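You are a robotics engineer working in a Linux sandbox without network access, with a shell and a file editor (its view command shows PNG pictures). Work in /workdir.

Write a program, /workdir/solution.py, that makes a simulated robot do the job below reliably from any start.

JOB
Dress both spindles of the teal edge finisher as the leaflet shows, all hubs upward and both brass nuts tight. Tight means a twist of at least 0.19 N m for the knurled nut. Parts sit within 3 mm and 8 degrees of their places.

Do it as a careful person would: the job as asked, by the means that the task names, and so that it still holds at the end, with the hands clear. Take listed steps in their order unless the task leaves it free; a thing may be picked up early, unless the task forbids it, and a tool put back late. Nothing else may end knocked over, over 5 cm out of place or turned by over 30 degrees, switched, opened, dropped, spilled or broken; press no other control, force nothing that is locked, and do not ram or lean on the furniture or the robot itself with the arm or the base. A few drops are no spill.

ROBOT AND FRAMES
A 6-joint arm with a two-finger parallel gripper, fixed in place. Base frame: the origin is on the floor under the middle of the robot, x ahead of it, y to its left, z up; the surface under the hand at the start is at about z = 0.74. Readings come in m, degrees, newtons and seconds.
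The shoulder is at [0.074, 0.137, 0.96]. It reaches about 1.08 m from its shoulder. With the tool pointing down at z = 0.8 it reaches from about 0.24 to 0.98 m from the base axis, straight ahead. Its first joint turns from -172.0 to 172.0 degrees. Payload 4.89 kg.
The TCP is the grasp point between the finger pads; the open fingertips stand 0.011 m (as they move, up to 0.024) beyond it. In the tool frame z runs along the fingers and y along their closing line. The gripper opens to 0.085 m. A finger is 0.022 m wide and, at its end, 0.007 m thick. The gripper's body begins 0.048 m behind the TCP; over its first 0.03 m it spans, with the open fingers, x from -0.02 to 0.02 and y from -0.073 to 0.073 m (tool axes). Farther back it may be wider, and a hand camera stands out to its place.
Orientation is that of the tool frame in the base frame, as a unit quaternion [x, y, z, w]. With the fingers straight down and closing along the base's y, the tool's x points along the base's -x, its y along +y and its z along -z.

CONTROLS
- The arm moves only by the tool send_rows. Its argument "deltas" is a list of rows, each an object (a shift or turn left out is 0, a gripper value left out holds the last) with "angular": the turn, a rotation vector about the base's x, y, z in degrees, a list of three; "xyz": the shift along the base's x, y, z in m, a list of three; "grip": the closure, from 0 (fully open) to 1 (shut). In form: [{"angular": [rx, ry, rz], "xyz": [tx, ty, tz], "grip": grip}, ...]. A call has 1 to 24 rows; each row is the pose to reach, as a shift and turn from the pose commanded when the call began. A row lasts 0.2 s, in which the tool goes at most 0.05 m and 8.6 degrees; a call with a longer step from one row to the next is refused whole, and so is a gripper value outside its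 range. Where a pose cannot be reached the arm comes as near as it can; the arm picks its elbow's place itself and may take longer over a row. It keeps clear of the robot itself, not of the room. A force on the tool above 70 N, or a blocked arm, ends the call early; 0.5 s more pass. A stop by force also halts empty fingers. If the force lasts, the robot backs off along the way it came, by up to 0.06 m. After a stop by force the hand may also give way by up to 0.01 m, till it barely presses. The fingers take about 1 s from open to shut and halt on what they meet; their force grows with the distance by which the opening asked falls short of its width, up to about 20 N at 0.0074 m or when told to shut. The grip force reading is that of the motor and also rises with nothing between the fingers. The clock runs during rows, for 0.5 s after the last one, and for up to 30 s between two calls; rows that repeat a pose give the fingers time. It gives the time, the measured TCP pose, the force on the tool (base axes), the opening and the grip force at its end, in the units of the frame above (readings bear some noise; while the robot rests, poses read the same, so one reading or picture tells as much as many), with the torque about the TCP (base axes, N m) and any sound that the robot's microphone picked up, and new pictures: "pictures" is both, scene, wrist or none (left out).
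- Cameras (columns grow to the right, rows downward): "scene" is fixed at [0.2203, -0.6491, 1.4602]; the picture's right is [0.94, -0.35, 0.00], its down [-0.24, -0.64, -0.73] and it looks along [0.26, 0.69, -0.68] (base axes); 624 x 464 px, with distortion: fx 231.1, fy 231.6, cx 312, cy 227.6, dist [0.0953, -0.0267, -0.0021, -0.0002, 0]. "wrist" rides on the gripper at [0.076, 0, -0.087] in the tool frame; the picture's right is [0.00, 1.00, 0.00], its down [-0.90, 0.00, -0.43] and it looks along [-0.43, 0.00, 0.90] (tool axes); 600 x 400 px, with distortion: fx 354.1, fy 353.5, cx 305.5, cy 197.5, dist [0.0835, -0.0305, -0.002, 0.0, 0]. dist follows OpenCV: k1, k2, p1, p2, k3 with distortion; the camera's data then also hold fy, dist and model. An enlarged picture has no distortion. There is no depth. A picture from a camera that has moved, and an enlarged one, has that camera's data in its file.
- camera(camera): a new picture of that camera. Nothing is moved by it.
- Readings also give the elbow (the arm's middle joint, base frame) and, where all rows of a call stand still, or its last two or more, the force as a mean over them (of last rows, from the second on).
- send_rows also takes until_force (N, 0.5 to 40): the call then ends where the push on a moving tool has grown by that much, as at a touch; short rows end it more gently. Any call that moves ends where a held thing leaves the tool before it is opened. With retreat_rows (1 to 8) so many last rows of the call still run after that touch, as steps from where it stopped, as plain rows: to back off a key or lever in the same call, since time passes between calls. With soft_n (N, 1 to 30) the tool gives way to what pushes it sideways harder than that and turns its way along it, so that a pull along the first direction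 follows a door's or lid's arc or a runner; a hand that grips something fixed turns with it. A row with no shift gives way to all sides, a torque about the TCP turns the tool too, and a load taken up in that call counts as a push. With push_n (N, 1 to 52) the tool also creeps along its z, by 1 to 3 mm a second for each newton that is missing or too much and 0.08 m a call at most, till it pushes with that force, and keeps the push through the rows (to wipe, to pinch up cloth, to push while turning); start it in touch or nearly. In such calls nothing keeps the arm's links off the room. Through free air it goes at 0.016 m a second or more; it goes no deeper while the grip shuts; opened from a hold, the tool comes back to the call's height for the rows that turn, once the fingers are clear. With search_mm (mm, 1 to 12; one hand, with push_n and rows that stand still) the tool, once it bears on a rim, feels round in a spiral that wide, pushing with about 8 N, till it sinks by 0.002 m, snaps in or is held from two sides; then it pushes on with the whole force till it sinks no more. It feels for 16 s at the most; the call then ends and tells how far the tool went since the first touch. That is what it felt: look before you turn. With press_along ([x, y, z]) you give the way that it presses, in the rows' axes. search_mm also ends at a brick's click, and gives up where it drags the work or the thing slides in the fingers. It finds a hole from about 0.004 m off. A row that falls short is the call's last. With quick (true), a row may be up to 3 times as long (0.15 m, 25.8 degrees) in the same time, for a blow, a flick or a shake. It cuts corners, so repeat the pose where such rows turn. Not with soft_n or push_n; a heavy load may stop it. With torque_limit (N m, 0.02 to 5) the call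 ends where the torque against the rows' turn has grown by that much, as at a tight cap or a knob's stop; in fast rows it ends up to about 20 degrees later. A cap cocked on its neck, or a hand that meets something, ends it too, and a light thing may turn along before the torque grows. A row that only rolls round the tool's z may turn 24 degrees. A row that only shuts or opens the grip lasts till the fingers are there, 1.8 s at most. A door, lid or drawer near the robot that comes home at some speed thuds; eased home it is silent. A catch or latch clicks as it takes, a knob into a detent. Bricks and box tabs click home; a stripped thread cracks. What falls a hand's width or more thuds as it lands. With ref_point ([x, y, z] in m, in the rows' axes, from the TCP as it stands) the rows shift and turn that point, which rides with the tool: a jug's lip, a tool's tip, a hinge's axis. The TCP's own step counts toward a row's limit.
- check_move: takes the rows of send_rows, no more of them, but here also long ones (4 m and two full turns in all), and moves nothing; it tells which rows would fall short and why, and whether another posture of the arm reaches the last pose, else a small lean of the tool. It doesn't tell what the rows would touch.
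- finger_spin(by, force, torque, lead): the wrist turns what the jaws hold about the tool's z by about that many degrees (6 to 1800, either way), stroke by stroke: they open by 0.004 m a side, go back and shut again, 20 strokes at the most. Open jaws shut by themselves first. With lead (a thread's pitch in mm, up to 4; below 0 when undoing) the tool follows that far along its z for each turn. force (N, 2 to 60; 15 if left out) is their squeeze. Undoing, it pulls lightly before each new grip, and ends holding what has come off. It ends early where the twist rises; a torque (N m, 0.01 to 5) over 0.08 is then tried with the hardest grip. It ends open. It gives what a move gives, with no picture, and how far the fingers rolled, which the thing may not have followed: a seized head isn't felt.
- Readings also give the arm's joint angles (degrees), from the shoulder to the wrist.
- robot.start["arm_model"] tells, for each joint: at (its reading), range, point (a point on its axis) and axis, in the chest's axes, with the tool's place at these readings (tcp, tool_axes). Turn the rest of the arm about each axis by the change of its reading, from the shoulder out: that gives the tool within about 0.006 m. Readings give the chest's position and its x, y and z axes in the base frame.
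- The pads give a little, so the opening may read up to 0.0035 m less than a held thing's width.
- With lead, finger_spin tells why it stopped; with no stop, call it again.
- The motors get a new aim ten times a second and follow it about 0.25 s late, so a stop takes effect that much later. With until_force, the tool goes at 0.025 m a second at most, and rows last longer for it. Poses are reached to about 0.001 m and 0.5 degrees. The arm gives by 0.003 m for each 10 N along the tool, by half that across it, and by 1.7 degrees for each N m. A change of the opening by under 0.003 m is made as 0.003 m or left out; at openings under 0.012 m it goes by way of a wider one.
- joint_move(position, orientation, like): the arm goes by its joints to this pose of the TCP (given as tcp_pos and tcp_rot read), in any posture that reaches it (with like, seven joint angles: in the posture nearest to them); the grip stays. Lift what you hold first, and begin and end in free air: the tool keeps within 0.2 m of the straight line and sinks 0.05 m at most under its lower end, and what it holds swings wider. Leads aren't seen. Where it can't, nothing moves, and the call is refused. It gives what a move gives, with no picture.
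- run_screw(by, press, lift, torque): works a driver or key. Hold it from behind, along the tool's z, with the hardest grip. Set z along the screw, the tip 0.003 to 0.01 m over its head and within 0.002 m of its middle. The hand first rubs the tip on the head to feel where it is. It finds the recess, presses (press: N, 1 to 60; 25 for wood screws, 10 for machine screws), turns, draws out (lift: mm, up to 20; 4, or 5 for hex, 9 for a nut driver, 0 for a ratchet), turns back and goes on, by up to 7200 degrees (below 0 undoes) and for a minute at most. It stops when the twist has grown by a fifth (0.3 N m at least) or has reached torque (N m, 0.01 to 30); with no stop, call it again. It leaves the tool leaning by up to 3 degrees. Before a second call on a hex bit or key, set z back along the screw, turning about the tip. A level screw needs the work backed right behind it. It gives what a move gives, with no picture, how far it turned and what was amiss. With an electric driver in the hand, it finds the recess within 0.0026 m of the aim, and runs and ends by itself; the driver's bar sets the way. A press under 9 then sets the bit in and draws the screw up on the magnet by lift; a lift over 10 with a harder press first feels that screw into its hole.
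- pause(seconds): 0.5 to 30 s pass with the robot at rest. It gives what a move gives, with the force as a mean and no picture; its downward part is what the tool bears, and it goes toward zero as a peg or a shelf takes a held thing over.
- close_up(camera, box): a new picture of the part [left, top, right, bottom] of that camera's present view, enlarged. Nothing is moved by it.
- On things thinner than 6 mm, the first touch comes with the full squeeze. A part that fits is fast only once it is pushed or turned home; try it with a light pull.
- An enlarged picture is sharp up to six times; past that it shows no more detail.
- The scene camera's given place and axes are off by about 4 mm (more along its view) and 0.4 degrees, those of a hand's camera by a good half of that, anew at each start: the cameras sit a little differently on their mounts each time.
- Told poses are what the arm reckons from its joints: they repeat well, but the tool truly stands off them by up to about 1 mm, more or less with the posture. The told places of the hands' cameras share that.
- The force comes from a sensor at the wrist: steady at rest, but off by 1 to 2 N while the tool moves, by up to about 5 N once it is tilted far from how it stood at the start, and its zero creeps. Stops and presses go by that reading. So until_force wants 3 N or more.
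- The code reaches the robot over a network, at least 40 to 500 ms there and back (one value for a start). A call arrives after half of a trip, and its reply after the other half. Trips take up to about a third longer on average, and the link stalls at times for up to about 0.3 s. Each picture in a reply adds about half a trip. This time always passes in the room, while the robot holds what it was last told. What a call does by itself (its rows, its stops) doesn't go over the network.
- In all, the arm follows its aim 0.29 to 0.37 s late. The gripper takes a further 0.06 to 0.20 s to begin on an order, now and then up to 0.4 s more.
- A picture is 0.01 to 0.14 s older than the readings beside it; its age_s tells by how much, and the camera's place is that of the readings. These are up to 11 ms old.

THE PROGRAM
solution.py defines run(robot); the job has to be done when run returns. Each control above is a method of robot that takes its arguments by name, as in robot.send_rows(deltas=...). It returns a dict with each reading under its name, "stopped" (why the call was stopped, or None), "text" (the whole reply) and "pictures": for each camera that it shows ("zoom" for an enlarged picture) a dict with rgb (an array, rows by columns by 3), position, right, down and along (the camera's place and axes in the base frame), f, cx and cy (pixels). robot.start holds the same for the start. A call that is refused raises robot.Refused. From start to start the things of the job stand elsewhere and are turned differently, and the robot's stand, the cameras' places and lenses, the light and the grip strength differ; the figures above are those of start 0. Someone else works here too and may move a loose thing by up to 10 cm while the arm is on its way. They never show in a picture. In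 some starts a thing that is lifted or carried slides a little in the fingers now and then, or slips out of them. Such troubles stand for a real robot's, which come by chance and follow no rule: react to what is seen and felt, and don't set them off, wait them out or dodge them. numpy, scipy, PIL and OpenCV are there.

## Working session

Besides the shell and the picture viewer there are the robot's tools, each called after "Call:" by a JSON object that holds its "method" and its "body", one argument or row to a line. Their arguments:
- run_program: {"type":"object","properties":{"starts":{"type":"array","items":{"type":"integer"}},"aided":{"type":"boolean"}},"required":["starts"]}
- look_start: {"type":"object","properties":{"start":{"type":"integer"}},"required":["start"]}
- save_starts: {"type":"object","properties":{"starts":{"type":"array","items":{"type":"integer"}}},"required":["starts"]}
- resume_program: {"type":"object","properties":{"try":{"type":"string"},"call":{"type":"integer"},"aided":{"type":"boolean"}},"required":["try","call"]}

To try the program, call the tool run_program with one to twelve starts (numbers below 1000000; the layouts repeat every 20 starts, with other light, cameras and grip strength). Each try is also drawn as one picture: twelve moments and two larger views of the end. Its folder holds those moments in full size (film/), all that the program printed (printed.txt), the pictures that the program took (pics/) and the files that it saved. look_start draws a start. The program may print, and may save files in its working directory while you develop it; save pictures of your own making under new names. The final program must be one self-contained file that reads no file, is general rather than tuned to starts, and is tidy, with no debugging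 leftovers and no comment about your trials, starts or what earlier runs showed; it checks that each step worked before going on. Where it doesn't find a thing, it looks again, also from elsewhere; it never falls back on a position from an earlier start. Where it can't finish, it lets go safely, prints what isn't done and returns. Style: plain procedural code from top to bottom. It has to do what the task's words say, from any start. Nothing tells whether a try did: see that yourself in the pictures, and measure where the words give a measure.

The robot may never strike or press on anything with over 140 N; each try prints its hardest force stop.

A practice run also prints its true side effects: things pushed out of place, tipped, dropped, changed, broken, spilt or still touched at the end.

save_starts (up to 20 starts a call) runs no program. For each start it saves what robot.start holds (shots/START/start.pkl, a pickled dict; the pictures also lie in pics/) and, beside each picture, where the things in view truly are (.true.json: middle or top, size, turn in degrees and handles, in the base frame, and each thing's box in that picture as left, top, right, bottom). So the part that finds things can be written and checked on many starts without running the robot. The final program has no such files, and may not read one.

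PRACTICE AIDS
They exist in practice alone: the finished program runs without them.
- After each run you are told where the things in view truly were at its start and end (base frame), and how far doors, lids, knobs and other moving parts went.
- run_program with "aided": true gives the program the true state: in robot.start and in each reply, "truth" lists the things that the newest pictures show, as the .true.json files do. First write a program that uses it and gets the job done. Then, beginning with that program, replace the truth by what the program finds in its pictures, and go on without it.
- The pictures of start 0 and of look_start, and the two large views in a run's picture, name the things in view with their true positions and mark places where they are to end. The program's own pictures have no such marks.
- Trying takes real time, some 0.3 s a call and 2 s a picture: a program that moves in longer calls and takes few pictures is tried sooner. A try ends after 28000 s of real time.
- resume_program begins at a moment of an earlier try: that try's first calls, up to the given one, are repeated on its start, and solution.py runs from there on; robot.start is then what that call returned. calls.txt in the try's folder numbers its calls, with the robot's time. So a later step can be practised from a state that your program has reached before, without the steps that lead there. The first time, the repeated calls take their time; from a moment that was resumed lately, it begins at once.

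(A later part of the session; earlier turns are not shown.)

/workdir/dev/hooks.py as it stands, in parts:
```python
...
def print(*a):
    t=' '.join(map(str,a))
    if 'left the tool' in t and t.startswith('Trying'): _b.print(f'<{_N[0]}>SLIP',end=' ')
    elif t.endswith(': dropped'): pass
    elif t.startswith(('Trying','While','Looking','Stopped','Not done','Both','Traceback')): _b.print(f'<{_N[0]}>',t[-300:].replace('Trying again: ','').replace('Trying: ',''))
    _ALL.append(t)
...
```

Call:
{"method": "run_program", "body": {
  "starts": [5007,5019,5012,5015,5016,5008],
  "aided": true
}}

```text
start 5007: the program ran to its end; ended at 3551 s after 1308 calls; force stops 1, the hardest at 77 N; side effects: fin flange was dropped, not set down; fin flange was dropped, not set down; fin nut was dropped, not set down; picture: runs/040_start5007/film.png
truly, at the start (base frame, m): steel flange middle [0.818, 0.384, 0.747], turned 138.0 degrees; bristle wheel middle [0.792, 0.26, 0.755], turned -33.0 degrees; grooved burnisher middle [0.643, 0.17, 0.754], turned 122.0 degrees; steel flange middle [0.653, 0.026, 0.747], turned 125.0 degrees; cotton wheel middle [0.957, -0.488, 0.754], turned 90.0 degrees; felt wheel middle [0.99, -0.177, 0.753], turned 34.0 degrees; spacer middle [0.734, -0.511, 0.746], turned 66.0 degrees; knurled nut middle [0.785, 0.146, 0.748], turned 171.0 degrees; knurled nut middle [0.909, -0.08, 0.748], turned -82.0 degrees
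truly, at the end (base frame, m): bristle wheel middle [0.817, 0.025, 0.831], turned 30.0 degrees; grooved burnisher middle [0.817, 0.025, 0.86], turned 90.0 degrees; cotton wheel middle [0.817, -0.125, 0.83], turned 90.0 degrees; felt wheel middle [0.724, -0.287, 0.753], turned 29.0 degrees; spacer middle [0.726, -0.29, 0.772], turned 30.0 degrees; knurled nut middle [0.817, 0.025, 0.882], turned -112.0 degrees; knurled nut middle [0.993, 0.022, 0.748], turned -83.0 degrees
<61> DROPPED flange spindle
<131> DROPPED flange top (0.79, -0.171, 0.797, 0) (0.817, 0.025, 0.809, 0)
<203> DROPPED bristle wheel edge (0.852, 0.124, 0.782, 38)
<291> DROPPED burnisher spindle (0.817, 0.024, 0.86, 0)
<332> DROPPED cotton wheel spindle (0.817, -0.125, 0.83, 0)
<390> DROPPED felt wheel top (0.66, 0.037, 0.753, 0)
<460> DROPPED spacer wheel (0.561, -0.168, 0.746, 0)
<530> DROPPED nut edge (0.784, 0.146, 0.748, 0) (0.809, 0.127, 0.756, 146)
<626> DROPPED nut top (0.817, 0.025, 0.882, 0) (0.967, 0.049, 0.748, 0)
<667> the nut could not be taken where it lay
<720>SLIP <780> stopped in row 4: the force on the tool passed its limit at 77 N (the readings are from after the stop); the commanded pose is now the measured one
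<783> While backing off: the arm fell short of a pose
<804> the fingers did not close on the nut
<824> the nut is not between the fingers
<864> the nut does not sit well in the fingers
<956> the nut is not between the fingers
<1014> the hand met something on its way down
<1035> the fingers did not close on the nut
<1158> the hand met something on its way down
<1194> the hand met something on its way down
<1260> the fingers did not close on the nut
<1281> the fingers did not close on the nut
<1302> the fingers did not close on the nut
<1308> Stopped: the nut could not be fitted on the right spindle
<1308> Not done: nut (right)

start 5019: the program ran to its end; ended at 4169 s after 1898 calls; force stops 15, the hardest at 96 N; side effects: fin flange was dropped, not set down; fin brush was dropped, not set down; fin nut was dropped, not set down; picture: runs/040_start5019/film.png
truly, at the start (base frame, m): steel flange middle [0.945, -0.048, 0.747], turned 116.0 degrees; bristle wheel middle [0.737, 0.097, 0.755], turned -112.0 degrees; grooved burnisher middle [0.748, 0.219, 0.754], turned 43.0 degrees; steel flange middle [0.678, -0.16, 0.747], turned 53.0 degrees; cotton wheel middle [0.837, -0.378, 0.754], turned 98.0 degrees; felt wheel middle [0.695, -0.327, 0.753], turned -145.0 degrees; spacer middle [0.71, -0.463, 0.746], turned 121.0 degrees; knurled nut middle [0.774, 0.366, 0.748], turned -145.0 degrees; knurled nut middle [0.921, -0.164, 0.748], turned 125.0 degrees
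truly, at the end (base frame, m): bristle wheel middle [0.817, -0.025, 0.831], turned -90.0 degrees; grooved burnisher middle [0.817, -0.025, 0.86], turned -90.0 degrees; cotton wheel middle [0.817, -0.175, 0.83], turned 152.0 degrees; felt wheel middle [0.817, -0.175, 0.857], turned -30.0 degrees; spacer middle [0.817, -0.175, 0.876], turned 150.0 degrees; knurled nut middle [0.817, -0.025, 0.882], turned 156.0 degrees; knurled nut middle [0.775, -0.034, 0.851], turned 106.0 degrees
 now the measured one
<1218> While backing off: stopped in row 4: the held thing left the tool; the commanded pose is now the measured one
<1270> stopped in row 3: the force on the tool passed its limit at 70 N (the readings are from after the stop); the commanded pose is now the measured one
<1322> stopped in row 4: the force on the tool passed its limit at 78 N (the readings are from after the stop); the commanded pose is now the measured one
<1325> While backing off: the arm fell short of a pose
<1413> stopped in row 4: the force on the tool passed its limit at 70 N (the readings are from after the stop); the commanded pose is now the measured one
<1465> stopped in row 4: the force on the tool passed its limit at 70 N (the readings are from after the stop); the commanded pose is now the measured one
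<1467> While backing off: stopped in row 4: the held thing left the tool; the commanded pose is now the measured one
<1519> stopped in row 4: the force on the tool passed its limit at 70 N (the readings are from after the stop); the commanded pose is now the measured one
<1521> While backing off: stopped in row 3: the held thing left the tool; the commanded pose is now the measured one
<1573> stopped in row 3: the force on the tool passed its limit at 70 N (the readings are from after the stop); the commanded pose is now the measured one
<1575> While backing off: stopped in row 4: the held thing left the tool; the commanded pose is now the measured one
<1627> stopped in row 3: the force on the tool passed its limit at 70 N (the readings are from after the stop); the commanded pose is now the measured one
<1629> While backing off: stopped in row 4: the held thing left the tool; the commanded pose is now the measured one
<1681>SLIP <1732>SLIP <1783> stopped in row 4: the force on the tool passed its limit at 70 N (the readings are from after the stop); the commanded pose is now the measured one
<1785> While backing off: stopped in row 4: the held thing left the tool; the commanded pose is now the measured one
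<1837> stopped in row 3: the force on the tool passed its limit at 70 N (the readings are from after the stop); the commanded pose is now the measured one
<1889> stopped in row 4: the force on the tool passed its limit at 96 N (the readings are from after the stop); the commanded pose is now the measured one
<1892> While backing off: the arm fell short of a pose
<1898> Stopped: the nut could not be fitted on the right spindle
<1898> Not done: nut (right)

start 5012: the program ran to its end; ended at 2005 s after 935 calls; force stops 0; side effects: none; picture: runs/040_start5012/film.png
truly, at the start (base frame, m): steel flange middle [0.612, 0.418, 0.747], turned 111.0 degrees; bristle wheel middle [0.621, -0.038, 0.755], turned 128.0 degrees; grooved burnisher middle [0.647, 0.132, 0.754], turned -132.0 degrees; steel flange middle [0.687, -0.271, 0.747], turned -83.0 degrees; cotton wheel middle [0.875, -0.38, 0.754], turned 126.0 degrees; felt wheel middle [0.891, -0.192, 0.753], turned 131.0 degrees; spacer middle [0.773, -0.228, 0.746], turned 114.0 degrees; knurled nut middle [0.568, 0.113, 0.748], turned 22.0 degrees; knurled nut middle [0.585, -0.359, 0.748], turned 157.0 degrees
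truly, at the end (base frame, m): bristle wheel middle [0.767, 0.075, 0.831], turned 30.0 degrees; grooved burnisher middle [0.767, 0.075, 0.86], turned -151.0 degrees; cotton wheel middle [0.767, -0.075, 0.83], turned -90.0 degrees; felt wheel middle [0.767, -0.075, 0.857], turned 90.0 degrees; knurled nut middle [0.568, 0.113, 0.748], turned 22.0 degrees; knurled nut middle [0.585, -0.359, 0.748], turned 157.0 degrees
<62> DROPPED flange wheel (0.555, -0.041, 0.757, 28)
<150> DROPPED flange spindle (0.767, 0.075, 0.809, 0) (0.921, -0.162, 0.761, 0)
<228> the bristle wheel is not between the fingers
<263> DROPPED bristle wheel wheel (0.848, -0.156, 0.792, 30)
<352> DROPPED burnisher spindle (0.767, 0.075, 0.86, 0)
<395> DROPPED cotton wheel wheel (0.838, -0.223, 0.767, 16)
<483> DROPPED felt wheel wheel (0.768, 0.233, 0.753, 180)
<574> DROPPED spacer top (0.845, 0.048, 0.746, 180)
<616> the spacer could not be taken where it lay
<631> the spacer could not be taken where it lay
<663> the spacer could not be taken where it lay
<755> no spacer is to be seen
<847> the spacer could not be taken where it lay
<930> no spacer is to be seen
<935> Stopped: the spacer could not be fitted on the right spindle
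<935> Not done: spacer (right), nut (left), nut (right)

start 5015: the program ran to its end; ended at 3279 s after 1479 calls; force stops 8, the hardest at 76 N; side effects: fin nut on the floor; picture: runs/040_start5015/film.png
truly, at the start (base frame, m): steel flange middle [0.879, 0.015, 0.747], turned -95.0 degrees; bristle wheel middle [0.744, 0.311, 0.755], turned 27.0 degrees; grooved burnisher middle [0.854, 0.179, 0.754], turned 29.0 degrees; steel flange middle [0.74, -0.214, 0.747], turned -15.0 degrees; cotton wheel middle [0.709, -0.418, 0.754], turned 167.0 degrees; felt wheel middle [0.502, -0.1, 0.753], turned -136.0 degrees; spacer middle [0.81, -0.222, 0.746], turned -92.0 degrees; knurled nut middle [0.567, 0.188, 0.748], turned 149.0 degrees; knurled nut middle [0.648, 0.02, 0.748], turned -84.0 degrees
truly, at the end (base frame, m): bristle wheel middle [0.767, 0.074, 0.831], turned 30.0 degrees; grooved burnisher middle [0.767, 0.075, 0.86], turned 29.0 degrees; cotton wheel middle [0.767, -0.075, 0.83], turned -90.0 degrees; felt wheel middle [0.767, -0.075, 0.857], turned -30.0 degrees; spacer middle [0.78, -0.038, 0.864], turned -63.0 degrees; knurled nut middle [0.767, 0.075, 0.882], turned 147.0 degrees
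ge (0.879, 0.015, 0.747, 0) (0.799, -0.239, 0.747, 180)
<94> the hand met something on its way down
<170> DROPPED flange wheel (0.796, 0.338, 0.76, 37)
<258> DROPPED bristle wheel spindle (0.767, 0.075, 0.885, 1)
<298> DROPPED burnisher top (0.811, -0.107, 0.804, 0)
<370> DROPPED cotton wheel wheel (0.51, -0.055, 0.77, 20)
<457> DROPPED felt wheel edge (0.807, 0.251, 0.753, 180)
<553> DROPPED spacer wheel (0.651, -0.01, 0.746, 0)
<641>SLIP <678>SLIP <748> DROPPED nut top
<820>SLIP <860> the fingers did not close on the nut
<882> the fingers did not close on the nut
<904>SLIP <946> stopped in row 3: the force on the tool passed its limit at 70 N (the readings are from after the stop); the commanded pose is now the measured one
<948> While backing off: stopped in row 4: the held thing left the tool; the commanded pose is now the measured one
<1000>SLIP <1051> stopped in row 3: the force on the tool passed its limit at 70 N (the readings are from after the stop); the commanded pose is now the measured one
<1053> While backing off: stopped in row 3: the force on the tool passed its limit at 70 N (the readings are from after the stop); the commanded pose is now the measured one
<1055> While backing off: stopped in row 4: the held thing left the tool; the commanded pose is now the measured one
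<1106>SLIP <1157> stopped in row 4: the force on the tool passed its limit at 70 N (the readings are from after the stop); the commanded pose is now the measured one
<1159> While backing off: stopped in row 4: the held thing left the tool; the commanded pose is now the measured one
<1211> stopped in row 3: the force on the tool passed its limit at 70 N (the readings are from after the stop); the commanded pose is now the measured one
<1213> While backing off: stopped in row 4: the held thing left the tool; the commanded pose is now the measured one
<1264>SLIP <1315>SLIP <1366> stopped in row 4: the force on the tool passed its limit at 70 N (the readings are from after the stop); the commanded pose is now the measured one
<1418> stopped in row 4: the force on the tool passed its limit at 71 N (the readings are from after the stop); the commanded pose is now the measured one
<1470> stopped in row 4: the force on the tool passed its limit at 76 N (the readings are from after the stop); the commanded pose is now the measured one
<1473> While backing off: the arm fell short of a pose
<1479> Stopped: the nut could not be fitted on the right spindle
<1479> Not done: nut (right)

start 5016: the program ran to its end; ended at 2855 s after 1162 calls; force stops 1, the hardest at 95 N; side effects: fin spacer on the floor; fin nut on the floor; fin brush was dropped, not set down; fin flange was dropped, not set down; fin nut was dropped, not set down; picture: runs/040_start5016/film.png
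truly, at the start (base frame, m): steel flange middle [0.64, -0.011, 0.747], turned -52.0 degrees; bristle wheel middle [0.75, 0.203, 0.755], turned -155.0 degrees; grooved burnisher middle [0.686, 0.316, 0.754], turned -2.0 degrees; steel flange middle [0.677, -0.467, 0.747], turned -79.0 degrees; cotton wheel middle [0.554, -0.14, 0.754], turned -66.0 degrees; felt wheel middle [0.916, -0.176, 0.753], turned 50.0 degrees; spacer middle [0.746, -0.231, 0.746], turned 16.0 degrees; knurled nut middle [0.929, -0.009, 0.748], turned -180.0 degrees; knurled nut middle [0.671, -0.386, 0.748], turned 69.0 degrees
truly, at the end (base frame, m): bristle wheel middle [0.767, 0.025, 0.831], turned -149.0 degrees; grooved burnisher middle [0.767, 0.025, 0.86], turned -30.0 degrees; cotton wheel middle [0.767, -0.125, 0.83], turned -30.0 degrees; felt wheel middle [0.496, -0.174, 0.753], turned 64.0 degrees; spacer middle [0.389, -0.107, 0.006], turned -42.0 degrees; knurled nut middle [0.258, 0.015, 0.008], turned 137.0 degrees; knurled nut middle [0.767, 0.025, 0.882], turned 106.0 degrees
<60> DROPPED flange top (0.786, -0.044, 0.797, 0)
<131> DROPPED flange spindle (0.577, -0.082, 0.75, 168) (0.767, 0.025, 0.809, 0)
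solution.py:588: RuntimeWarning: Mean of empty slice.
  if bare[distance_from(place) < part.radius].mean() > 0.8:
  ret = ret.dtype.type(ret / rcount)
<175>SLIP <270> DROPPED bristle wheel edge (0.817, 0.243, 0.755, 180)
<351> the hand met something on its way down
<378>SLIP <420>SLIP <463>SLIP <535> DROPPED cotton wheel spindle (0.768, -0.124, 0.892, 2)
<575> DROPPED felt wheel edge (0.623, -0.114, 0.753, 180)
<683> DROPPED spacer edge (0.808, -0.351, 0.746, 180)
<753> DROPPED nut edge
<820> stopped in row 4: the force on the tool passed its limit at 95 N (the readings are from after the stop); the commanded pose is now the measured one
<823> While backing off: the arm fell short of a pose
<844> the fingers did not close on the nut
<881> the nut is not between the fingers
<903> the fingers did not close on the nut
<922> the hand met something on its way down
<942> the nut could not be taken where it lay
<963> the fingers did not close on the nut
<984> the fingers did not close on the nut
<1006> the fingers did not close on the nut
<1026> the nut could not be taken where it lay
<1045> the hand met something on its way down
<1064> the hand met something on its way down
<1085> the fingers did not close on the nut
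<1105> the nut could not be taken where it lay
<1156> the hand met something on its way down
<1162> Stopped: the nut could not be fitted on the right spindle
<1162> Not done: nut (right)

start 5008: the program ran to its end; ended at 714 s after 325 calls; force stops 0; side effects: fin flange on the floor; picture: runs/040_start5008/film.png
truly, at the start (base frame, m): steel flange middle [0.798, 0.189, 0.747], turned 94.0 degrees; bristle wheel middle [0.603, 0.019, 0.755], turned -61.0 degrees; grooved burnisher middle [0.772, 0.316, 0.754], turned -43.0 degrees; steel flange middle [0.911, -0.525, 0.747], turned -11.0 degrees; cotton wheel middle [0.964, -0.325, 0.754], turned -59.0 degrees; felt wheel middle [0.569, -0.405, 0.753], turned 118.0 degrees; spacer middle [0.763, -0.373, 0.746], turned 87.0 degrees; knurled nut middle [0.701, -0.175, 0.748], turned -67.0 degrees; knurled nut middle [0.706, -0.251, 0.748], turned 137.0 degrees
truly, at the end (base frame, m): bristle wheel middle [0.603, 0.019, 0.755], turned -61.0 degrees; grooved burnisher middle [0.772, 0.316, 0.754], turned -43.0 degrees; steel flange middle [0.817, -0.025, 0.809], turned 149.0 degrees; cotton wheel middle [0.964, -0.325, 0.754], turned -59.0 degrees; felt wheel middle [0.569, -0.405, 0.753], turned 118.0 degrees; spacer middle [0.763, -0.373, 0.746], turned 87.0 degrees; knurled nut middle [0.701, -0.175, 0.748], turned -67.0 degrees; knurled nut middle [0.706, -0.251, 0.748], turned 137.0 degrees; leaflet middle [1.007, 0.14, 0.873], turned -82.0 degrees
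<60> DROPPED flange edge
<115>SLIP <267> no flange is to be seen
<320> no flange is to be seen
<325> Stopped: the flange could not be fitted on the right spindle
<325> Not done: flange (right), bristle wheel (left), burnisher (left), cotton wheel (right), felt wheel (right), spacer (right), nut (left), nut (right)
```

```bash
cd /workdir; f=runs/040_start5007/log.txt; n=$(grep -n "===== nut right" $f | cut -d: -f1); tail -n +$n $f | grep -v "truth\|best_outline\|fit_outline\|free_spots" | awk '/plan_grasp/{if(p)next; p=1; print; next}{p=0; print}' | cut -c1-210 | head -120
```

```text
===== nut right t 1523.6 call 580
  [582] t=1527.4 p=[0.7997, 0.1265, 0.9651] F=[-0.7, -0.6, 0.1] T=[0.09, -0.07, 0.01] w=0.0848 g=0.1  
  [589] fit_pose (nut) -> (0.6448, [0.8054, 0.1316, 0.747], [0.0119, 0.0168, -0.9998])
  [589] measure_fallen () -> True
  [589] find_part (nut) -> {kind=nut, xy=[0.8054, 0.1316], floor=0.7402, axis=[-0.0, -0.0, -1.0], spin=0, score=0.5500, settled=False, misses=0}
  [589] plan_grasp () -> (288.0000, ([0.8014, 0.1426, 0.7645, -69.9894, 56.0, 0.0], 0.0340, 0.0460, 0.0040, [0.0, 0.0], (-62.0000, 0), False))
  [592] t=1562.2 p=[0.8014, 0.1428, 0.9651] F=[-2.9, -1.0, -0.1] T=[0.14, -0.24, 0.32] w=0.0461 g=0.1  
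  [593] t=1568.1 p=[0.8018, 0.143, 0.8476] F=[-2.8, -0.4, 1.7] T=[0.28, -0.15, 0.31] w=0.0461 g=0.2  
  [594] t=1572.8 p=[0.8018, 0.143, 0.7651] F=[-2.3, 0.2, 3.3] T=[0.4, -0.07, 0.22] w=0.0461 g=0.1  
  [596] t=1576.7 p=[0.8017, 0.143, 0.7655] F=[-3.0, -0.6, 4.5] T=[0.38, -0.07, 0.35] w=0.0339 g=40.2  
  [601] t=1596.2 p=[0.7289, 0.2114, 0.7612] F=[-2.2, 1.5, 2.4] T=[0.19, -0.16, 0.27] w=0.0339 g=40.7 stopped in row 23: TOUCH 
  [602] t=1597.8 p=[0.7289, 0.2114, 0.7612] F=[-1.9, 1.4, 1.9] T=[0.21, -0.15, 0.26] w=0.0467 g=0.0  
  [605] t=1606.8 p=[0.7235, 0.1922, 0.9654] F=[-0.6, 0.3, -0.7] T=[-0.02, -0.05, 0.01] w=0.0851 g=0.0  
  [612] fit_pose (nut) -> (0.7296, [0.7261, 0.2173, 0.7466], [-0.0388, 0.0023, 0.9992])
  [612] measure_fallen () -> True
  [612] find_part (nut) -> {kind=nut, xy=[0.7261, 0.2173], floor=0.7402, axis=[0.0, 0.0, 1.0], spin=0, score=1.0000, settled=False, misses=0}
  [612] plan_grasp () -> (0.0000, ([0.7261, 0.2173, 0.7668, 18.0674, 0.0, 0.0], 0.0340, 0.0460, 0.0080, [0.0, 0.0], (0.0000, 0), True))
  [614] t=1638.4 p=[0.7258, 0.2175, 0.9651] F=[-1.2, -1.1, 0.5] T=[0.16, -0.15, 0.01] w=0.0464 g=0.1  
  [615] t=1644.2 p=[0.7264, 0.2175, 0.8463] F=[-0.5, 0.0, 1.1] T=[0.0, -0.06, 0.01] w=0.0464 g=0.0  
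  [616] t=1648.8 p=[0.7261, 0.2175, 0.7668] F=[-0.9, -0.2, 0.9] T=[0.04, -0.12, 0.02] w=0.0464 g=0.0  
  [617] measure_flat () -> True
  [619] t=1652.6 p=[0.7257, 0.2166, 0.7669] F=[-0.7, -0.4, 0.7] T=[0.04, -0.11, 0.01] w=0.0339 g=40.6  
  [622] t=1659.5 p=[0.8601, 0.0302, 0.965] F=[-1.0, 0.2, -0.5] T=[-0.02, -0.12, 0.01] w=0.0339 g=40.8  
  [623] t=1661.1 p=[0.8601, 0.0302, 0.965] F=[-1.0, 0.2, 0.4] T=[-0.03, -0.12, 0.01] w=0.0467 g=0.1  
  [625] t=1666.0 p=[0.8601, 0.0302, 0.965] F=[-1.1, 0.2, 0.5] T=[-0.04, -0.13, 0.01] w=0.0848 g=0.0  
Trying: DROPPED nut top (0.817, 0.025, 0.882, 0) (0.967, 0.049, 0.748, 0)
Trying again: dropped
  [628] t=1669.3 p=[0.8601, 0.0302, 0.965] F=[-0.9, 0.1, 0.1] T=[-0.01, -0.1, 0.01] w=0.0848 g=0.0  
  [630] t=1672.8 p=[0.7872, -0.1196, 0.9654] F=[-0.3, -0.6, 1.1] T=[0.1, -0.01, 0.0] w=0.0848 g=0.2  
  [631] height_on_spindle (nut, right) -> None
  [632] t=1674.8 p=[0.7872, -0.1196, 0.9654] F=[-0.1, -0.5, 1.1] T=[0.07, 0.0, 0.01] w=0.0848 g=0.1  
  [653] t=1720.2 p=[0.9298, 0.0465, 0.9651] F=[-1.1, 0.0, 0.4] T=[-0.01, -0.13, 0.02] w=0.0848 g=0.1  
  [660] fit_pose (nut) -> (0.7051, [0.9675, 0.0497, 0.7471], [0.0421, 0.0045, 0.9991])
  [660] measure_fallen () -> True
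  [660] find_part (nut) -> {kind=nut, xy=[0.9675, 0.0497], floor=0.7402, axis=[0.0, 0.0, 1.0], spin=0, score=0.7926, settled=False, misses=0}
  [660] plan_grasp () -> (3495.0000, ([0.9632, 0.0494, 0.7684, 3.1325, 10.0, 0.0], 0.0340, 0.0460, 0.0080, [0.0, 0.0], (10.0000, 0), True))
  [664] t=1769.3 p=[0.9437, 0.0816, 0.9656] F=[-0.9, -0.7, 0.1] T=[0.09, -0.07, -0.03] w=0.0 g=32.9  
  [665] t=1775.2 p=[0.9439, 0.0814, 0.8475] F=[-1.1, -1.1, 0.8] T=[0.09, -0.1, 0.0] w=0.0 g=32.9  
  [666] t=1779.6 p=[0.944, 0.0813, 0.7695] F=[0.1, -0.7, 0.0] T=[0.09, 0.05, 0.03] w=0.0 g=33.2  
  [667] t=1783.1 p=[0.9576, 0.0302, 0.7689] F=[-0.7, 0.0, 0.8] T=[-0.04, 0.08, 0.05] w=0.0 g=33.1  
Trying again: the nut could not be taken where it lay
  [669] t=1786.3 p=[0.9576, 0.0303, 0.769] F=[-0.5, 0.0, 0.9] T=[-0.04, 0.05, 0.03] w=0.0128 g=0.1  
  [672] t=1795.2 p=[0.787, -0.1194, 0.9654] F=[-0.5, 0.6, 1.3] T=[-0.06, -0.05, 0.02] w=0.0851 g=0.0  
  [673] height_on_spindle (nut, right) -> None
  [675] t=1799.5 p=[0.9308, -0.0015, 0.9649] F=[-0.8, 0.0, 0.6] T=[-0.02, -0.1, 0.01] w=0.0851 g=0.0  
  [678] t=1803.7 p=[0.8732, -0.0777, 0.9648] F=[-0.8, 0.0, 0.9] T=[0.01, -0.1, 0.0] w=0.0851 g=0.2  
  [685] fit_pose (nut) -> (0.1377, [0.8647, -0.0659, 0.7717], [-0.3444, 0.5577, 0.7552])
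  [685] measure_fallen () -> False
  [687] t=1834.3 p=[0.8638, -0.0678, 0.9654] F=[-0.5, -0.2, 0.2] T=[0.03, -0.05, 0.02] w=0.0851 g=0.0  
  [694] fit_pose (nut) -> (0.1288, [0.8634, -0.0635, 0.7747], [-0.4267, 0.4516, 0.7836])
  [694] measure_fallen () -> False
  [696] t=1864.6 p=[0.8782, -0.0159, 0.9653] F=[-1.0, -0.2, 0.9] T=[0.03, -0.14, -0.01] w=0.0851 g=0.1  
  [703] fit_pose (nut) -> (0.1453, [0.8648, -0.0078, 0.7513], [-0.5348, -0.0113, 0.8449])
  [703] measure_fallen () -> False
  [705] t=1895.0 p=[0.8169, 0.0257, 1.035] F=[-0.6, 0.4, 0.0] T=[-0.05, -0.07, 0.02] w=0.0851 g=0.1  
  [712] fit_pose (nut) -> (0.6869, [0.8173, 0.026, 0.8815], [-0.0196, -0.0358, 0.9992])
  [712] measure_fallen () -> True
  [712] find_part (nut) -> {kind=nut, xy=[0.8173, 0.026], floor=0.8735, axis=[0.0, 0.0, 1.0], spin=0, score=0.4000, settled=False, misses=0}
  [712] plan_grasp () -> (85.0000, ([0.8173, 0.026, 0.9002, 1.9691, 0.0, 0.0], 0.0340, 0.0460, 0.0080, [0.0, 0.0], (0.0000, 0), True))
  [714] t=1930.4 p=[0.8173, 0.0259, 1.035] F=[-0.9, -0.6, 0.5] T=[0.07, -0.1, 0.0] w=0.0461 g=0.0  
  [715] t=1936.2 p=[0.8172, 0.0262, 0.9153] F=[-0.7, 0.3, 1.2] T=[-0.06, -0.09, 0.01] w=0.0461 g=0.0  
  [716] t=1938.1 p=[0.8171, 0.0264, 0.9003] F=[-0.9, 0.0, 0.6] T=[-0.01, -0.12, 0.0] w=0.0461 g=0.1  
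  [717] measure_flat () -> True
  [719] t=1942.0 p=[0.8186, 0.0247, 0.9002] F=[-1.2, -2.8, 0.5] T=[-0.08, -0.15, 0.0] w=0.0336 g=41.1  
  [720] t=1943.8 p=[0.8182, 0.0258, 0.9658] F=[-1.4, 0.4, 0.6] T=[-0.05, -0.19, 0.01] w=0.0 g=32.8 stopped in row 4: the held thing left the tool; the commanded pose is now the measured one 
Trying again: stopped in row 4: the held thing left the tool; the commanded pose is now the measured one
  [722] t=1946.7 p=[0.8182, 0.0257, 0.9655] F=[-1.2, 0.4, 0.3] T=[-0.05, -0.17, 0.01] w=0.0128 g=0.0  
  [724] t=1951.0 p=[0.7878, -0.1195, 0.9652] F=[-1.2, -0.2, 0.7] T=[0.01, -0.15, 0.01] w=0.0851 g=0.1  
  [725] height_on_spindle (nut, right) -> None
  [726] t=1953.0 p=[0.7878, -0.1195, 0.9652] F=[-1.0, 0.0, 0.4] T=[0.0, -0.13, 0.0] w=0.0851 g=0.0  
  [747] t=1999.1 p=[0.8777, -0.0818, 0.9648] F=[-0.4, 1.0, 0.2] T=[-0.16, -0.04, 0.0] w=0.0851 g=0.0  
  [754] fit_pose (nut) -> (0.1370, [0.8642, -0.0655, 0.7717], [-0.3138, 0.5489, 0.7747])
  [754] measure_fallen () -> False
  [756] t=2030.3 p=[0.8777, -0.0159, 0.9651] F=[-1.7, -0.4, 0.8] T=[0.04, -0.23, 0.02] w=0.0851 g=0.1  
  [763] fit_pose (nut) -> (0.1466, [0.8651, -0.0071, 0.7509], [-0.5672, -0.0682, 0.8208])
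  [763] measure_fallen () -> False
  [765] t=2060.9 p=[0.8173, 0.0254, 1.0349] F=[-1.1, -0.1, 0.4] T=[0.0, -0.13, -0.02] w=0.0851 g=0.1  
  [772] fit_pose (nut) -> (0.6974, [0.8177, 0.0258, 0.8812], [-0.0271, -0.0148, 0.9995])
  [772] measure_fallen () -> True
  [772] find_part (nut) -> {kind=nut, xy=[0.8177, 0.0258], floor=0.8732, axis=[0.0, 0.0, 1.0], spin=0, score=0.4000, settled=False, misses=0}
  [772] plan_grasp () -> (85.0000, ([0.8177, 0.0258, 0.8998, 1.9532, 0.0, 0.0], 0.0340, 0.0460, 0.0080, [0.0, 0.0], (0.0000, 0), True))
  [774] t=2095.9 p=[0.8177, 0.026, 1.0352] F=[-0.7, -0.4, 1.1] T=[0.05, -0.06, 0.01] w=0.0461 g=0.1  
  [775] t=2101.8 p=[0.8172, 0.026, 0.919] F=[-0.6, 0.6, 0.5] T=[-0.1, -0.05, 0.01] w=0.0461 g=0.0  
  [776] t=2103.9 p=[0.8172, 0.026, 0.9] F=[-1.5, -0.1, 0.8] T=[0.02, -0.2, 0.01] w=0.0461 g=0.0  
  [777] measure_flat () -> True
  [779] t=2107.8 p=[0.8188, 0.0248, 0.9001] F=[-0.6, -1.6, 1.4] T=[-0.1, -0.07, 0.01] w=0.0336 g=40.8  
  [780] t=2109.4 p=[0.8178, 0.0252, 0.9175] F=[1.1, -0.7, 2.8] T=[0.06, 0.06, 0.01] w=0.0 g=24.1 stopped in row 4: the force on the tool passed its limit at 77 N (the readings are from after the stop); the comm
Trying again: stopped in row 4: the force on the tool passed its limit at 77 N (the readings are from after the stop); the commanded pose is now the measured one
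  [782] t=2113.4 p=[0.8174, 0.0251, 0.9156] F=[-0.7, 0.6, 1.3] T=[-0.09, -0.1, 0.03] w=0.0128 g=0.0  
While backing off: the arm fell short of a pose
  [785] t=2117.9 p=[0.8169, 0.0244, 0.9505] F=[-0.4, 0.0, 0.6] T=[0.01, -0.02, 0.01] w=0.0259 g=0.1  
  [788] t=2123.7 p=[0.7879, -0.1189, 0.965] F=[-0.9, 0.9, 0.2] T=[-0.12, -0.09, 0.01] w=0.0851 g=0.1  
  [789] height_on_spindle (nut, right) -> None
  [791] t=2127.2 p=[0.8171, -0.1242, 1.0353] F=[-1.4, -0.1, -0.3] T=[-0.01, -0.17, 0.01] w=0.0851 g=0.0  
  [798] fit_pose (nut) -> (0.2864, [0.8174, -0.1245, 0.8852], [-0.048, -0.0039, -0.9988])
  [798] measure_fallen () -> True
  [798] find_part (nut) -> {kind=nut, xy=[0.8174, -0.1245], floor=0.8772, axis=[-0.0, -0.0, -1.0], spin=0, score=0.4000, settled=False, misses=0}
  [798] plan_grasp () -> (305.0000, ([0.8058, -0.1226, 0.9015, -9.3323, 56.0, 0.0], 0.0340, 0.0460, 0.0040, [0.0, 0.0], (-62.0000, 0), False))
  [800] t=2162.3 p=[0.8055, -0.1223, 1.0348] F=[-3.3, -2.9, -0.5] T=[0.24, -0.32, 0.34] w=0.0461 g=0.0  
  [801] t=2168.1 p=[0.8055, -0.1219, 0.9165] F=[-3.4, -2.7, -0.1] T=[0.23, -0.26, 0.36] w=0.0461 g=0.1  
  [802] t=2170.0 p=[0.8054, -0.1219, 0.9016] F=[-3.4, -2.1, -0.8] T=[0.17, -0.34, 0.27] w=0.0461 g=0.1  
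  [804] t=2173.4 p=[0.8051, -0.1228, 0.9017] F=[-4.4, -4.3, -0.8] T=[0.09, -0.33, 0.19] w=0.0259 g=40.8  
Trying again: the fingers did not close on the nut
  [806] t=2176.7 p=[0.8054, -0.1218, 0.9016] F=[-2.6, -2.1, -0.1] T=[0.18, -0.19, 0.26] w=0.0387 g=0.1  
  [809] t=2183.6 p=[0.7877, -0.119, 0.9648] F=[-1.8, 0.5, 0.1] T=[-0.08, -0.23, 0.01] w=0.0851 g=0.1  
  [810] height_on_spindle (nut, right) -> None
  [812] t=2187.1 p=[0.8175, -0.1243, 1.035] F=[-0.4, -0.3, 0.0] T=[0.02, -0.04, 0.02] w=0.0851 g=0.0  
  [819] fit_pose (nut) -> (0.5432, [0.817, -0.1237, 0.8702], [0.0499, -0.0225, 0.9985])
  [819] measure_fallen () -> True
  [819] find_part (nut) -> {kind=nut, xy=[0.817, -0.1237], floor=0.8622, axis=[0.0, 0.0, 1.0], spin=0, score=0.4000, settled=False, misses=0}
  [819] plan_grasp () -> (86.0000, ([0.817, -0.1237, 0.8888, -19.2821, 0.0, 0.0], 0.0340, 0.0460, 0.0080, [0.0, 0.0], (0.0000, 0), True))
  [821] t=2222.0 p=[0.817, -0.123, 1.0351] F=[-0.7, 0.5, 0.2] T=[-0.07, -0.08, 0.02] w=0.0464 g=0.0  
  [822] t=2227.9 p=[0.8169, -0.123, 0.9179] F=[-1.4, -0.8, 0.6] T=[0.11, -0.16, 0.02] w=0.0464 g=0.1  
  [823] t=2230.4 p=[0.817, -0.1228, 0.8887] F=[-0.4, -0.2, 1.4] T=[0.01, -0.03, 0.03] w=0.0464 g=0.0  
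  [824] measure_flat () -> False
Trying again: the nut is not between the fingers
  [826] t=2234.0 p=[0.817, -0.1228, 0.8888] F=[-0.4, 0.0, 1.2] T=[-0.02, -0.02, 0.02] w=0.0592 g=0.0  
  [829] t=2239.5 p=[0.7877, -0.1197, 0.9649] F=[-0.7, 0.4, 0.6] T=[-0.05, -0.07, 0.0] w=0.0851 g=0.1  
  [830] height_on_spindle (nut, right) -> None
  [832] t=2243.1 p=[0.8167, -0.1234, 1.0351] F=[-0.8, -0.2, 0.4] T=[0.01, -0.08, 0.01] w=0.0851 g=0.0  
```

View /workdir/runs/040_start5007/film.png

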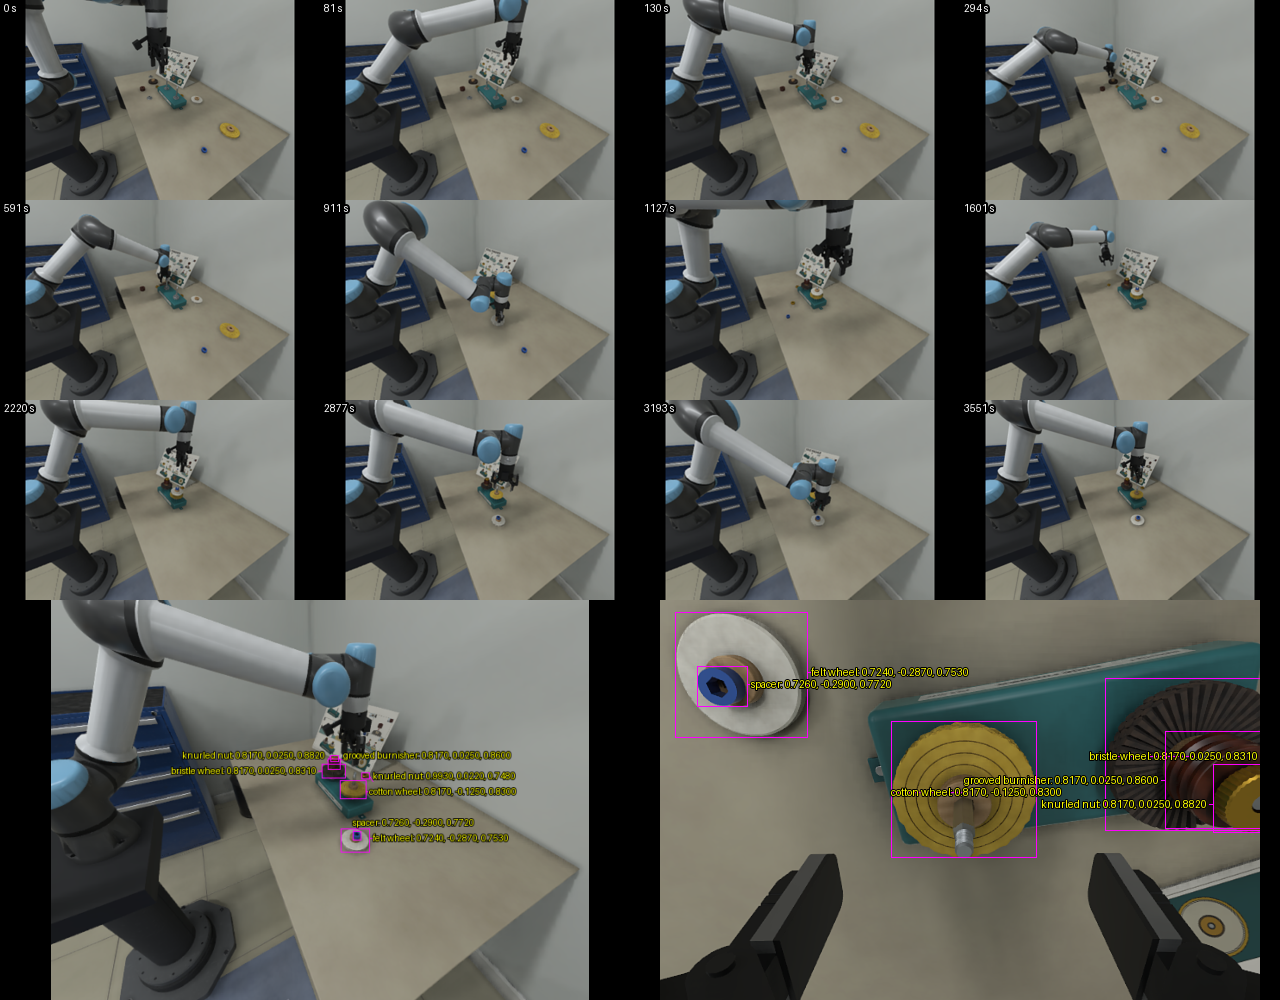

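```bash
cd /workdir; python3 - <<'E'
import glob,re,pickle,numpy as np
rows=[]
for f in sorted(glob.glob('runs/0[23]*_start*/log.txt')):
    n=int(f.split('/')[1][:3])
    if n not in (27,28,29,30,31,32,33,34,35,37,39): continue
    t=open(f).read()
    if 'DROPPED' in t: continue
    m=re.search(r'spindles \((\[.*?\]), (\[.*?\])\)',t)
    if not m: continue
    mid=(np.array(eval(m[1]))+np.array(eval(m[2])))/2
    L=t.split('\n'); kind=None; last=None
    for i,l in enumerate(L):
        if l.startswith('====='): kind=' '.join(l.split()[1:-4])
        m=re.search(r'p=(\[.*?\]).*stopped in row (\d+): the held thing left',l)
        if m:
            p=np.array(eval(m[1])); nxt=next((x for x in L[i:] if 'find_part' in x or 'height_on_spindle' in x and 'None' not in x),'')
            q=re.search(r'xy=(\[.*?\]), floor=([\d.]+), axis=(\[.*?\])',nxt)
            s=f"{f[5:18]} {kind:20s} row {m[2]:>2} rel {np.round(p[:2]-mid,2)} z {p[2]-0.74:.2f}"
            if q: s+=f" -> moved {np.linalg.norm(np.array(eval(q[1]))-p[:2]):.3f} floor {float(q[2])-0.74:.3f} az {eval(q[3])[2]:.1f}"
            rows.append(s)
print(len(rows)); print('\n'.join(rows))
E
```

```text
Traceback (most recent call last):
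  File "<stdin>", line 18, in <module>
TypeError: unsupported format string passed to NoneType.__format__
```

```bash
cd /workdir; show(){ n=$(grep -n "$2" $1 | tail -1 | cut -d: -f1); tail -n +$n $1 | grep -v "truth\|best_outline\|fit_outline\|free_spots" | awk '/plan_grasp/{if(p)next; p=1; print; next}{p=0; print}' | cut -c1-190 | sed 's/F=.*w=/w=/' | head -$3; }; show runs/040_start5012/log.txt "DROPPED spacer" 50; echo; show runs/040_start5008/log.txt "DROPPED flange" 24
```

```text
Trying: DROPPED spacer top (0.845, 0.048, 0.746, 180)
Trying again: dropped
  [576] t=1211.8 p=[0.8121, 0.1027, 0.9642] w=0.0848 g=0.1  
  [578] t=1214.7 p=[0.7398, -0.0718, 0.9647] w=0.0848 g=0.1  
  [579] height_on_spindle (spacer, right) -> None
  [580] t=1216.0 p=[0.7398, -0.0718, 0.9647] w=0.0848 g=0.0  
  [601] t=1253.7 p=[0.8278, 0.0394, 0.964] w=0.0848 g=0.1  
  [608] fit_pose (spacer) -> (0.4615, [0.846, 0.0481, 0.7442], [-0.0077, 0.0053, 1.0])
  [608] measure_fallen () -> True
  [608] find_part (spacer) -> {kind=spacer, xy=[0.846, 0.0481], floor=0.7395, axis=[0.0, 0.0, 1.0], spin=0, score=0.5640, settled=False, misses=0}
  [608] plan_grasp () -> (3385.0000, ([0.846, 0.0481, 0.7652, 3.4983, 0.0, 0.0], 0.0260, 0.0380, 0.0055, [0.0, 0.0], (0.0000, 0), True))
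  [613] t=1307.0 p=[0.8606, 0.009, 0.964] w=0.0 g=25.9  
  [614] t=1312.5 p=[0.8606, 0.0088, 0.8452] w=0.0 g=26.3  
  [615] t=1316.7 p=[0.8609, 0.0087, 0.7657] w=0.0 g=26.1  
  [616] t=1320.3 p=[0.8611, 0.0741, 0.7662] w=0.0 g=26.0  
Trying again: the spacer could not be taken where it lay
  [618] t=1322.5 p=[0.861, 0.074, 0.7668] w=0.0128 g=0.1  
  [621] t=1332.4 p=[0.7397, -0.0722, 0.9644] w=0.0851 g=0.0  
  [622] height_on_spindle (spacer, right) -> None
  [624] t=1335.9 p=[0.8478, 0.1131, 0.9643] w=0.0851 g=0.1  
  [631] fit_pose (spacer) -> (0.4192, [0.841, 0.1033, 0.7443], [-0.0292, 0.0545, 0.9981])
  [631] measure_fallen () -> True
  [631] find_part (spacer) -> {kind=spacer, xy=[0.841, 0.1033], floor=0.7395, axis=[0.0, 0.0, 1.0], spin=0, score=0.5640, settled=False, misses=0}
  [631] plan_grasp () -> (3385.0000, ([0.841, 0.1033, 0.7652, 7.5339, 0.0, 0.0], 0.0260, 0.0380, 0.0055, [0.0, 0.0], (0.0000, 0), True))
Trying again: the spacer could not be taken where it lay
  [633] t=1369.1 p=[0.8728, 0.0505, 0.9644] w=0.0851 g=0.1  
  [635] t=1374.7 p=[0.7398, -0.0716, 0.9643] w=0.0851 g=0.0  
  [636] height_on_spindle (spacer, right) -> None
  [638] t=1377.9 p=[0.7691, 0.0746, 1.0344] w=0.0851 g=0.1  
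  [645] fit_pose (spacer) -> (0.1593, [0.7722, 0.0729, 0.8858], [0.7892, -0.464, -0.4024])
  [645] measure_fallen () -> False
  [647] t=1404.4 p=[0.7695, -0.0755, 1.0341] w=0.0851 g=0.0  
  [654] fit_pose (spacer) -> (0.1479, [0.7797, -0.0925, 0.8961], [-0.0681, 0.4406, -0.8951])
  [654] measure_fallen () -> False
  [656] t=1430.1 p=[0.8433, 0.1029, 0.9644] w=0.0851 g=0.1  
  [663] fit_pose (spacer) -> (0.4199, [0.841, 0.1037, 0.7438], [0.0207, 0.0059, -0.9998])
  [663] measure_fallen () -> True
  [663] find_part (spacer) -> {kind=spacer, xy=[0.841, 0.1037], floor=0.7395, axis=[0.0, 0.0, 1.0], spin=0, score=0.5640, settled=False, misses=1}
  [663] plan_grasp () -> (3385.0000, ([0.841, 0.1037, 0.7652, 7.5668, 0.0, 0.0], 0.0260, 0.0380, 0.0055, [0.0, 0.0], (0.0000, 0), True))
Trying again: the spacer could not be taken where it lay
  [665] t=1462.7 p=[0.8993, 0.0764, 0.9647] w=0.0851 g=0.1  
  [667] t=1469.3 p=[0.7402, -0.0716, 0.9643] w=0.0851 g=0.1  
  [668] height_on_spindle (spacer, right) -> None
  [669] t=1470.6 p=[0.7402, -0.0716, 0.9643] w=0.0851 g=0.0  
  [690] t=1508.2 p=[0.7699, 0.0752, 1.0344] w=0.0851 g=0.1  
  [697] fit_pose (spacer) -> (0.1616, [0.772, 0.0724, 0.8857], [-0.7852, 0.5206, 0.3353])
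  [697] measure_fallen () -> False
  [699] t=1535.0 p=[0.7699, -0.0757, 1.0343] w=0.0851 g=0.0  
  [706] fit_pose (spacer) -> (0.1472, [0.7848, -0.0527, 0.9066], [-0.1283, -0.3822, -0.9151])
  [706] measure_fallen () -> False

Trying: DROPPED flange edge
Trying again: dropped
  [62] t=124.8 p=[0.7528, -0.0005, 0.9642] w=0.0853 g=0.1  
  [64] t=127.3 p=[0.787, -0.0237, 0.9644] w=0.0853 g=0.1  
  [65] height_on_spindle (flange, left) -> None
  [66] t=129.2 p=[0.787, -0.0237, 0.9644] w=0.0853 g=0.2  
  [85] plan_grasp () -> (0.0000, ([0.6997, -0.1767, 0.7661, -15.443, 0.0, 0.0], 0.0340, 0.0460, 0.0080, [0.0, 0.0], (0.0000, 0), True))
  [87] t=176.7 p=[0.8029, -0.4593, 0.9644] w=0.0853 g=0.1  
  [89] measure_flat () -> True
  [89] find_part (flange) -> {kind=flange, xy=[0.9101, -0.525], floor=0.7395, axis=[0.0, 0.0, 1.0], spin=18.8818, score=0.9124, settled=True, misses=0}
  [89] plan_grasp () -> (127.0000, ([0.9054, -0.5221, 0.7715, -31.6977, 27.0, 0.0], 0.0280, 0.0400, 0.0035, [0.0, 0.0], (27.0000, 0), True))
  [91] t=181.9 p=[0.9051, -0.5217, 0.9648] w=0.0405 g=0.0  
  [92] t=187.6 p=[0.9051, -0.522, 0.8461] w=0.0405 g=0.0  
  [93] t=191.7 p=[0.9051, -0.5217, 0.7712] w=0.0405 g=0.0  
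  [95] t=194.4 p=[0.9051, -0.5218, 0.7715] w=0.0276 g=23.9  
  [99] t=208.7 p=[0.5747, -0.2353, 0.7715] w=0.0276 g=23.8  
  [100] t=209.8 p=[0.5749, -0.2355, 0.7714] w=0.0276 g=23.8 stopped in row 3: TOUCH 
  [101] t=211.1 p=[0.5749, -0.2355, 0.7714] w=0.0412 g=0.1  
  [104] t=217.3 p=[0.5801, -0.2379, 0.9646] w=0.0853 g=0.1  
  [106] measure_flat () -> True
  [106] find_part (flange) -> {kind=flange, xy=[0.5809, -0.2384], floor=0.7395, axis=[0.0, 0.0, 1.0], spin=26.3393, score=1.0000, settled=True, misses=0}
  [106] plan_grasp () -> (0.0000, ([0.5809, -0.2384, 0.7691, -24.5888, 0.0, 0.0], 0.0280, 0.0400, 0.0035, [0.0, 0.0], (0.0000, 0), True))
  [108] t=222.1 p=[0.5809, -0.2388, 0.9644] w=0.04 g=0.0  
  [109] t=227.8 p=[0.5807, -0.2386, 0.8472] w=0.04 g=0.0  
```

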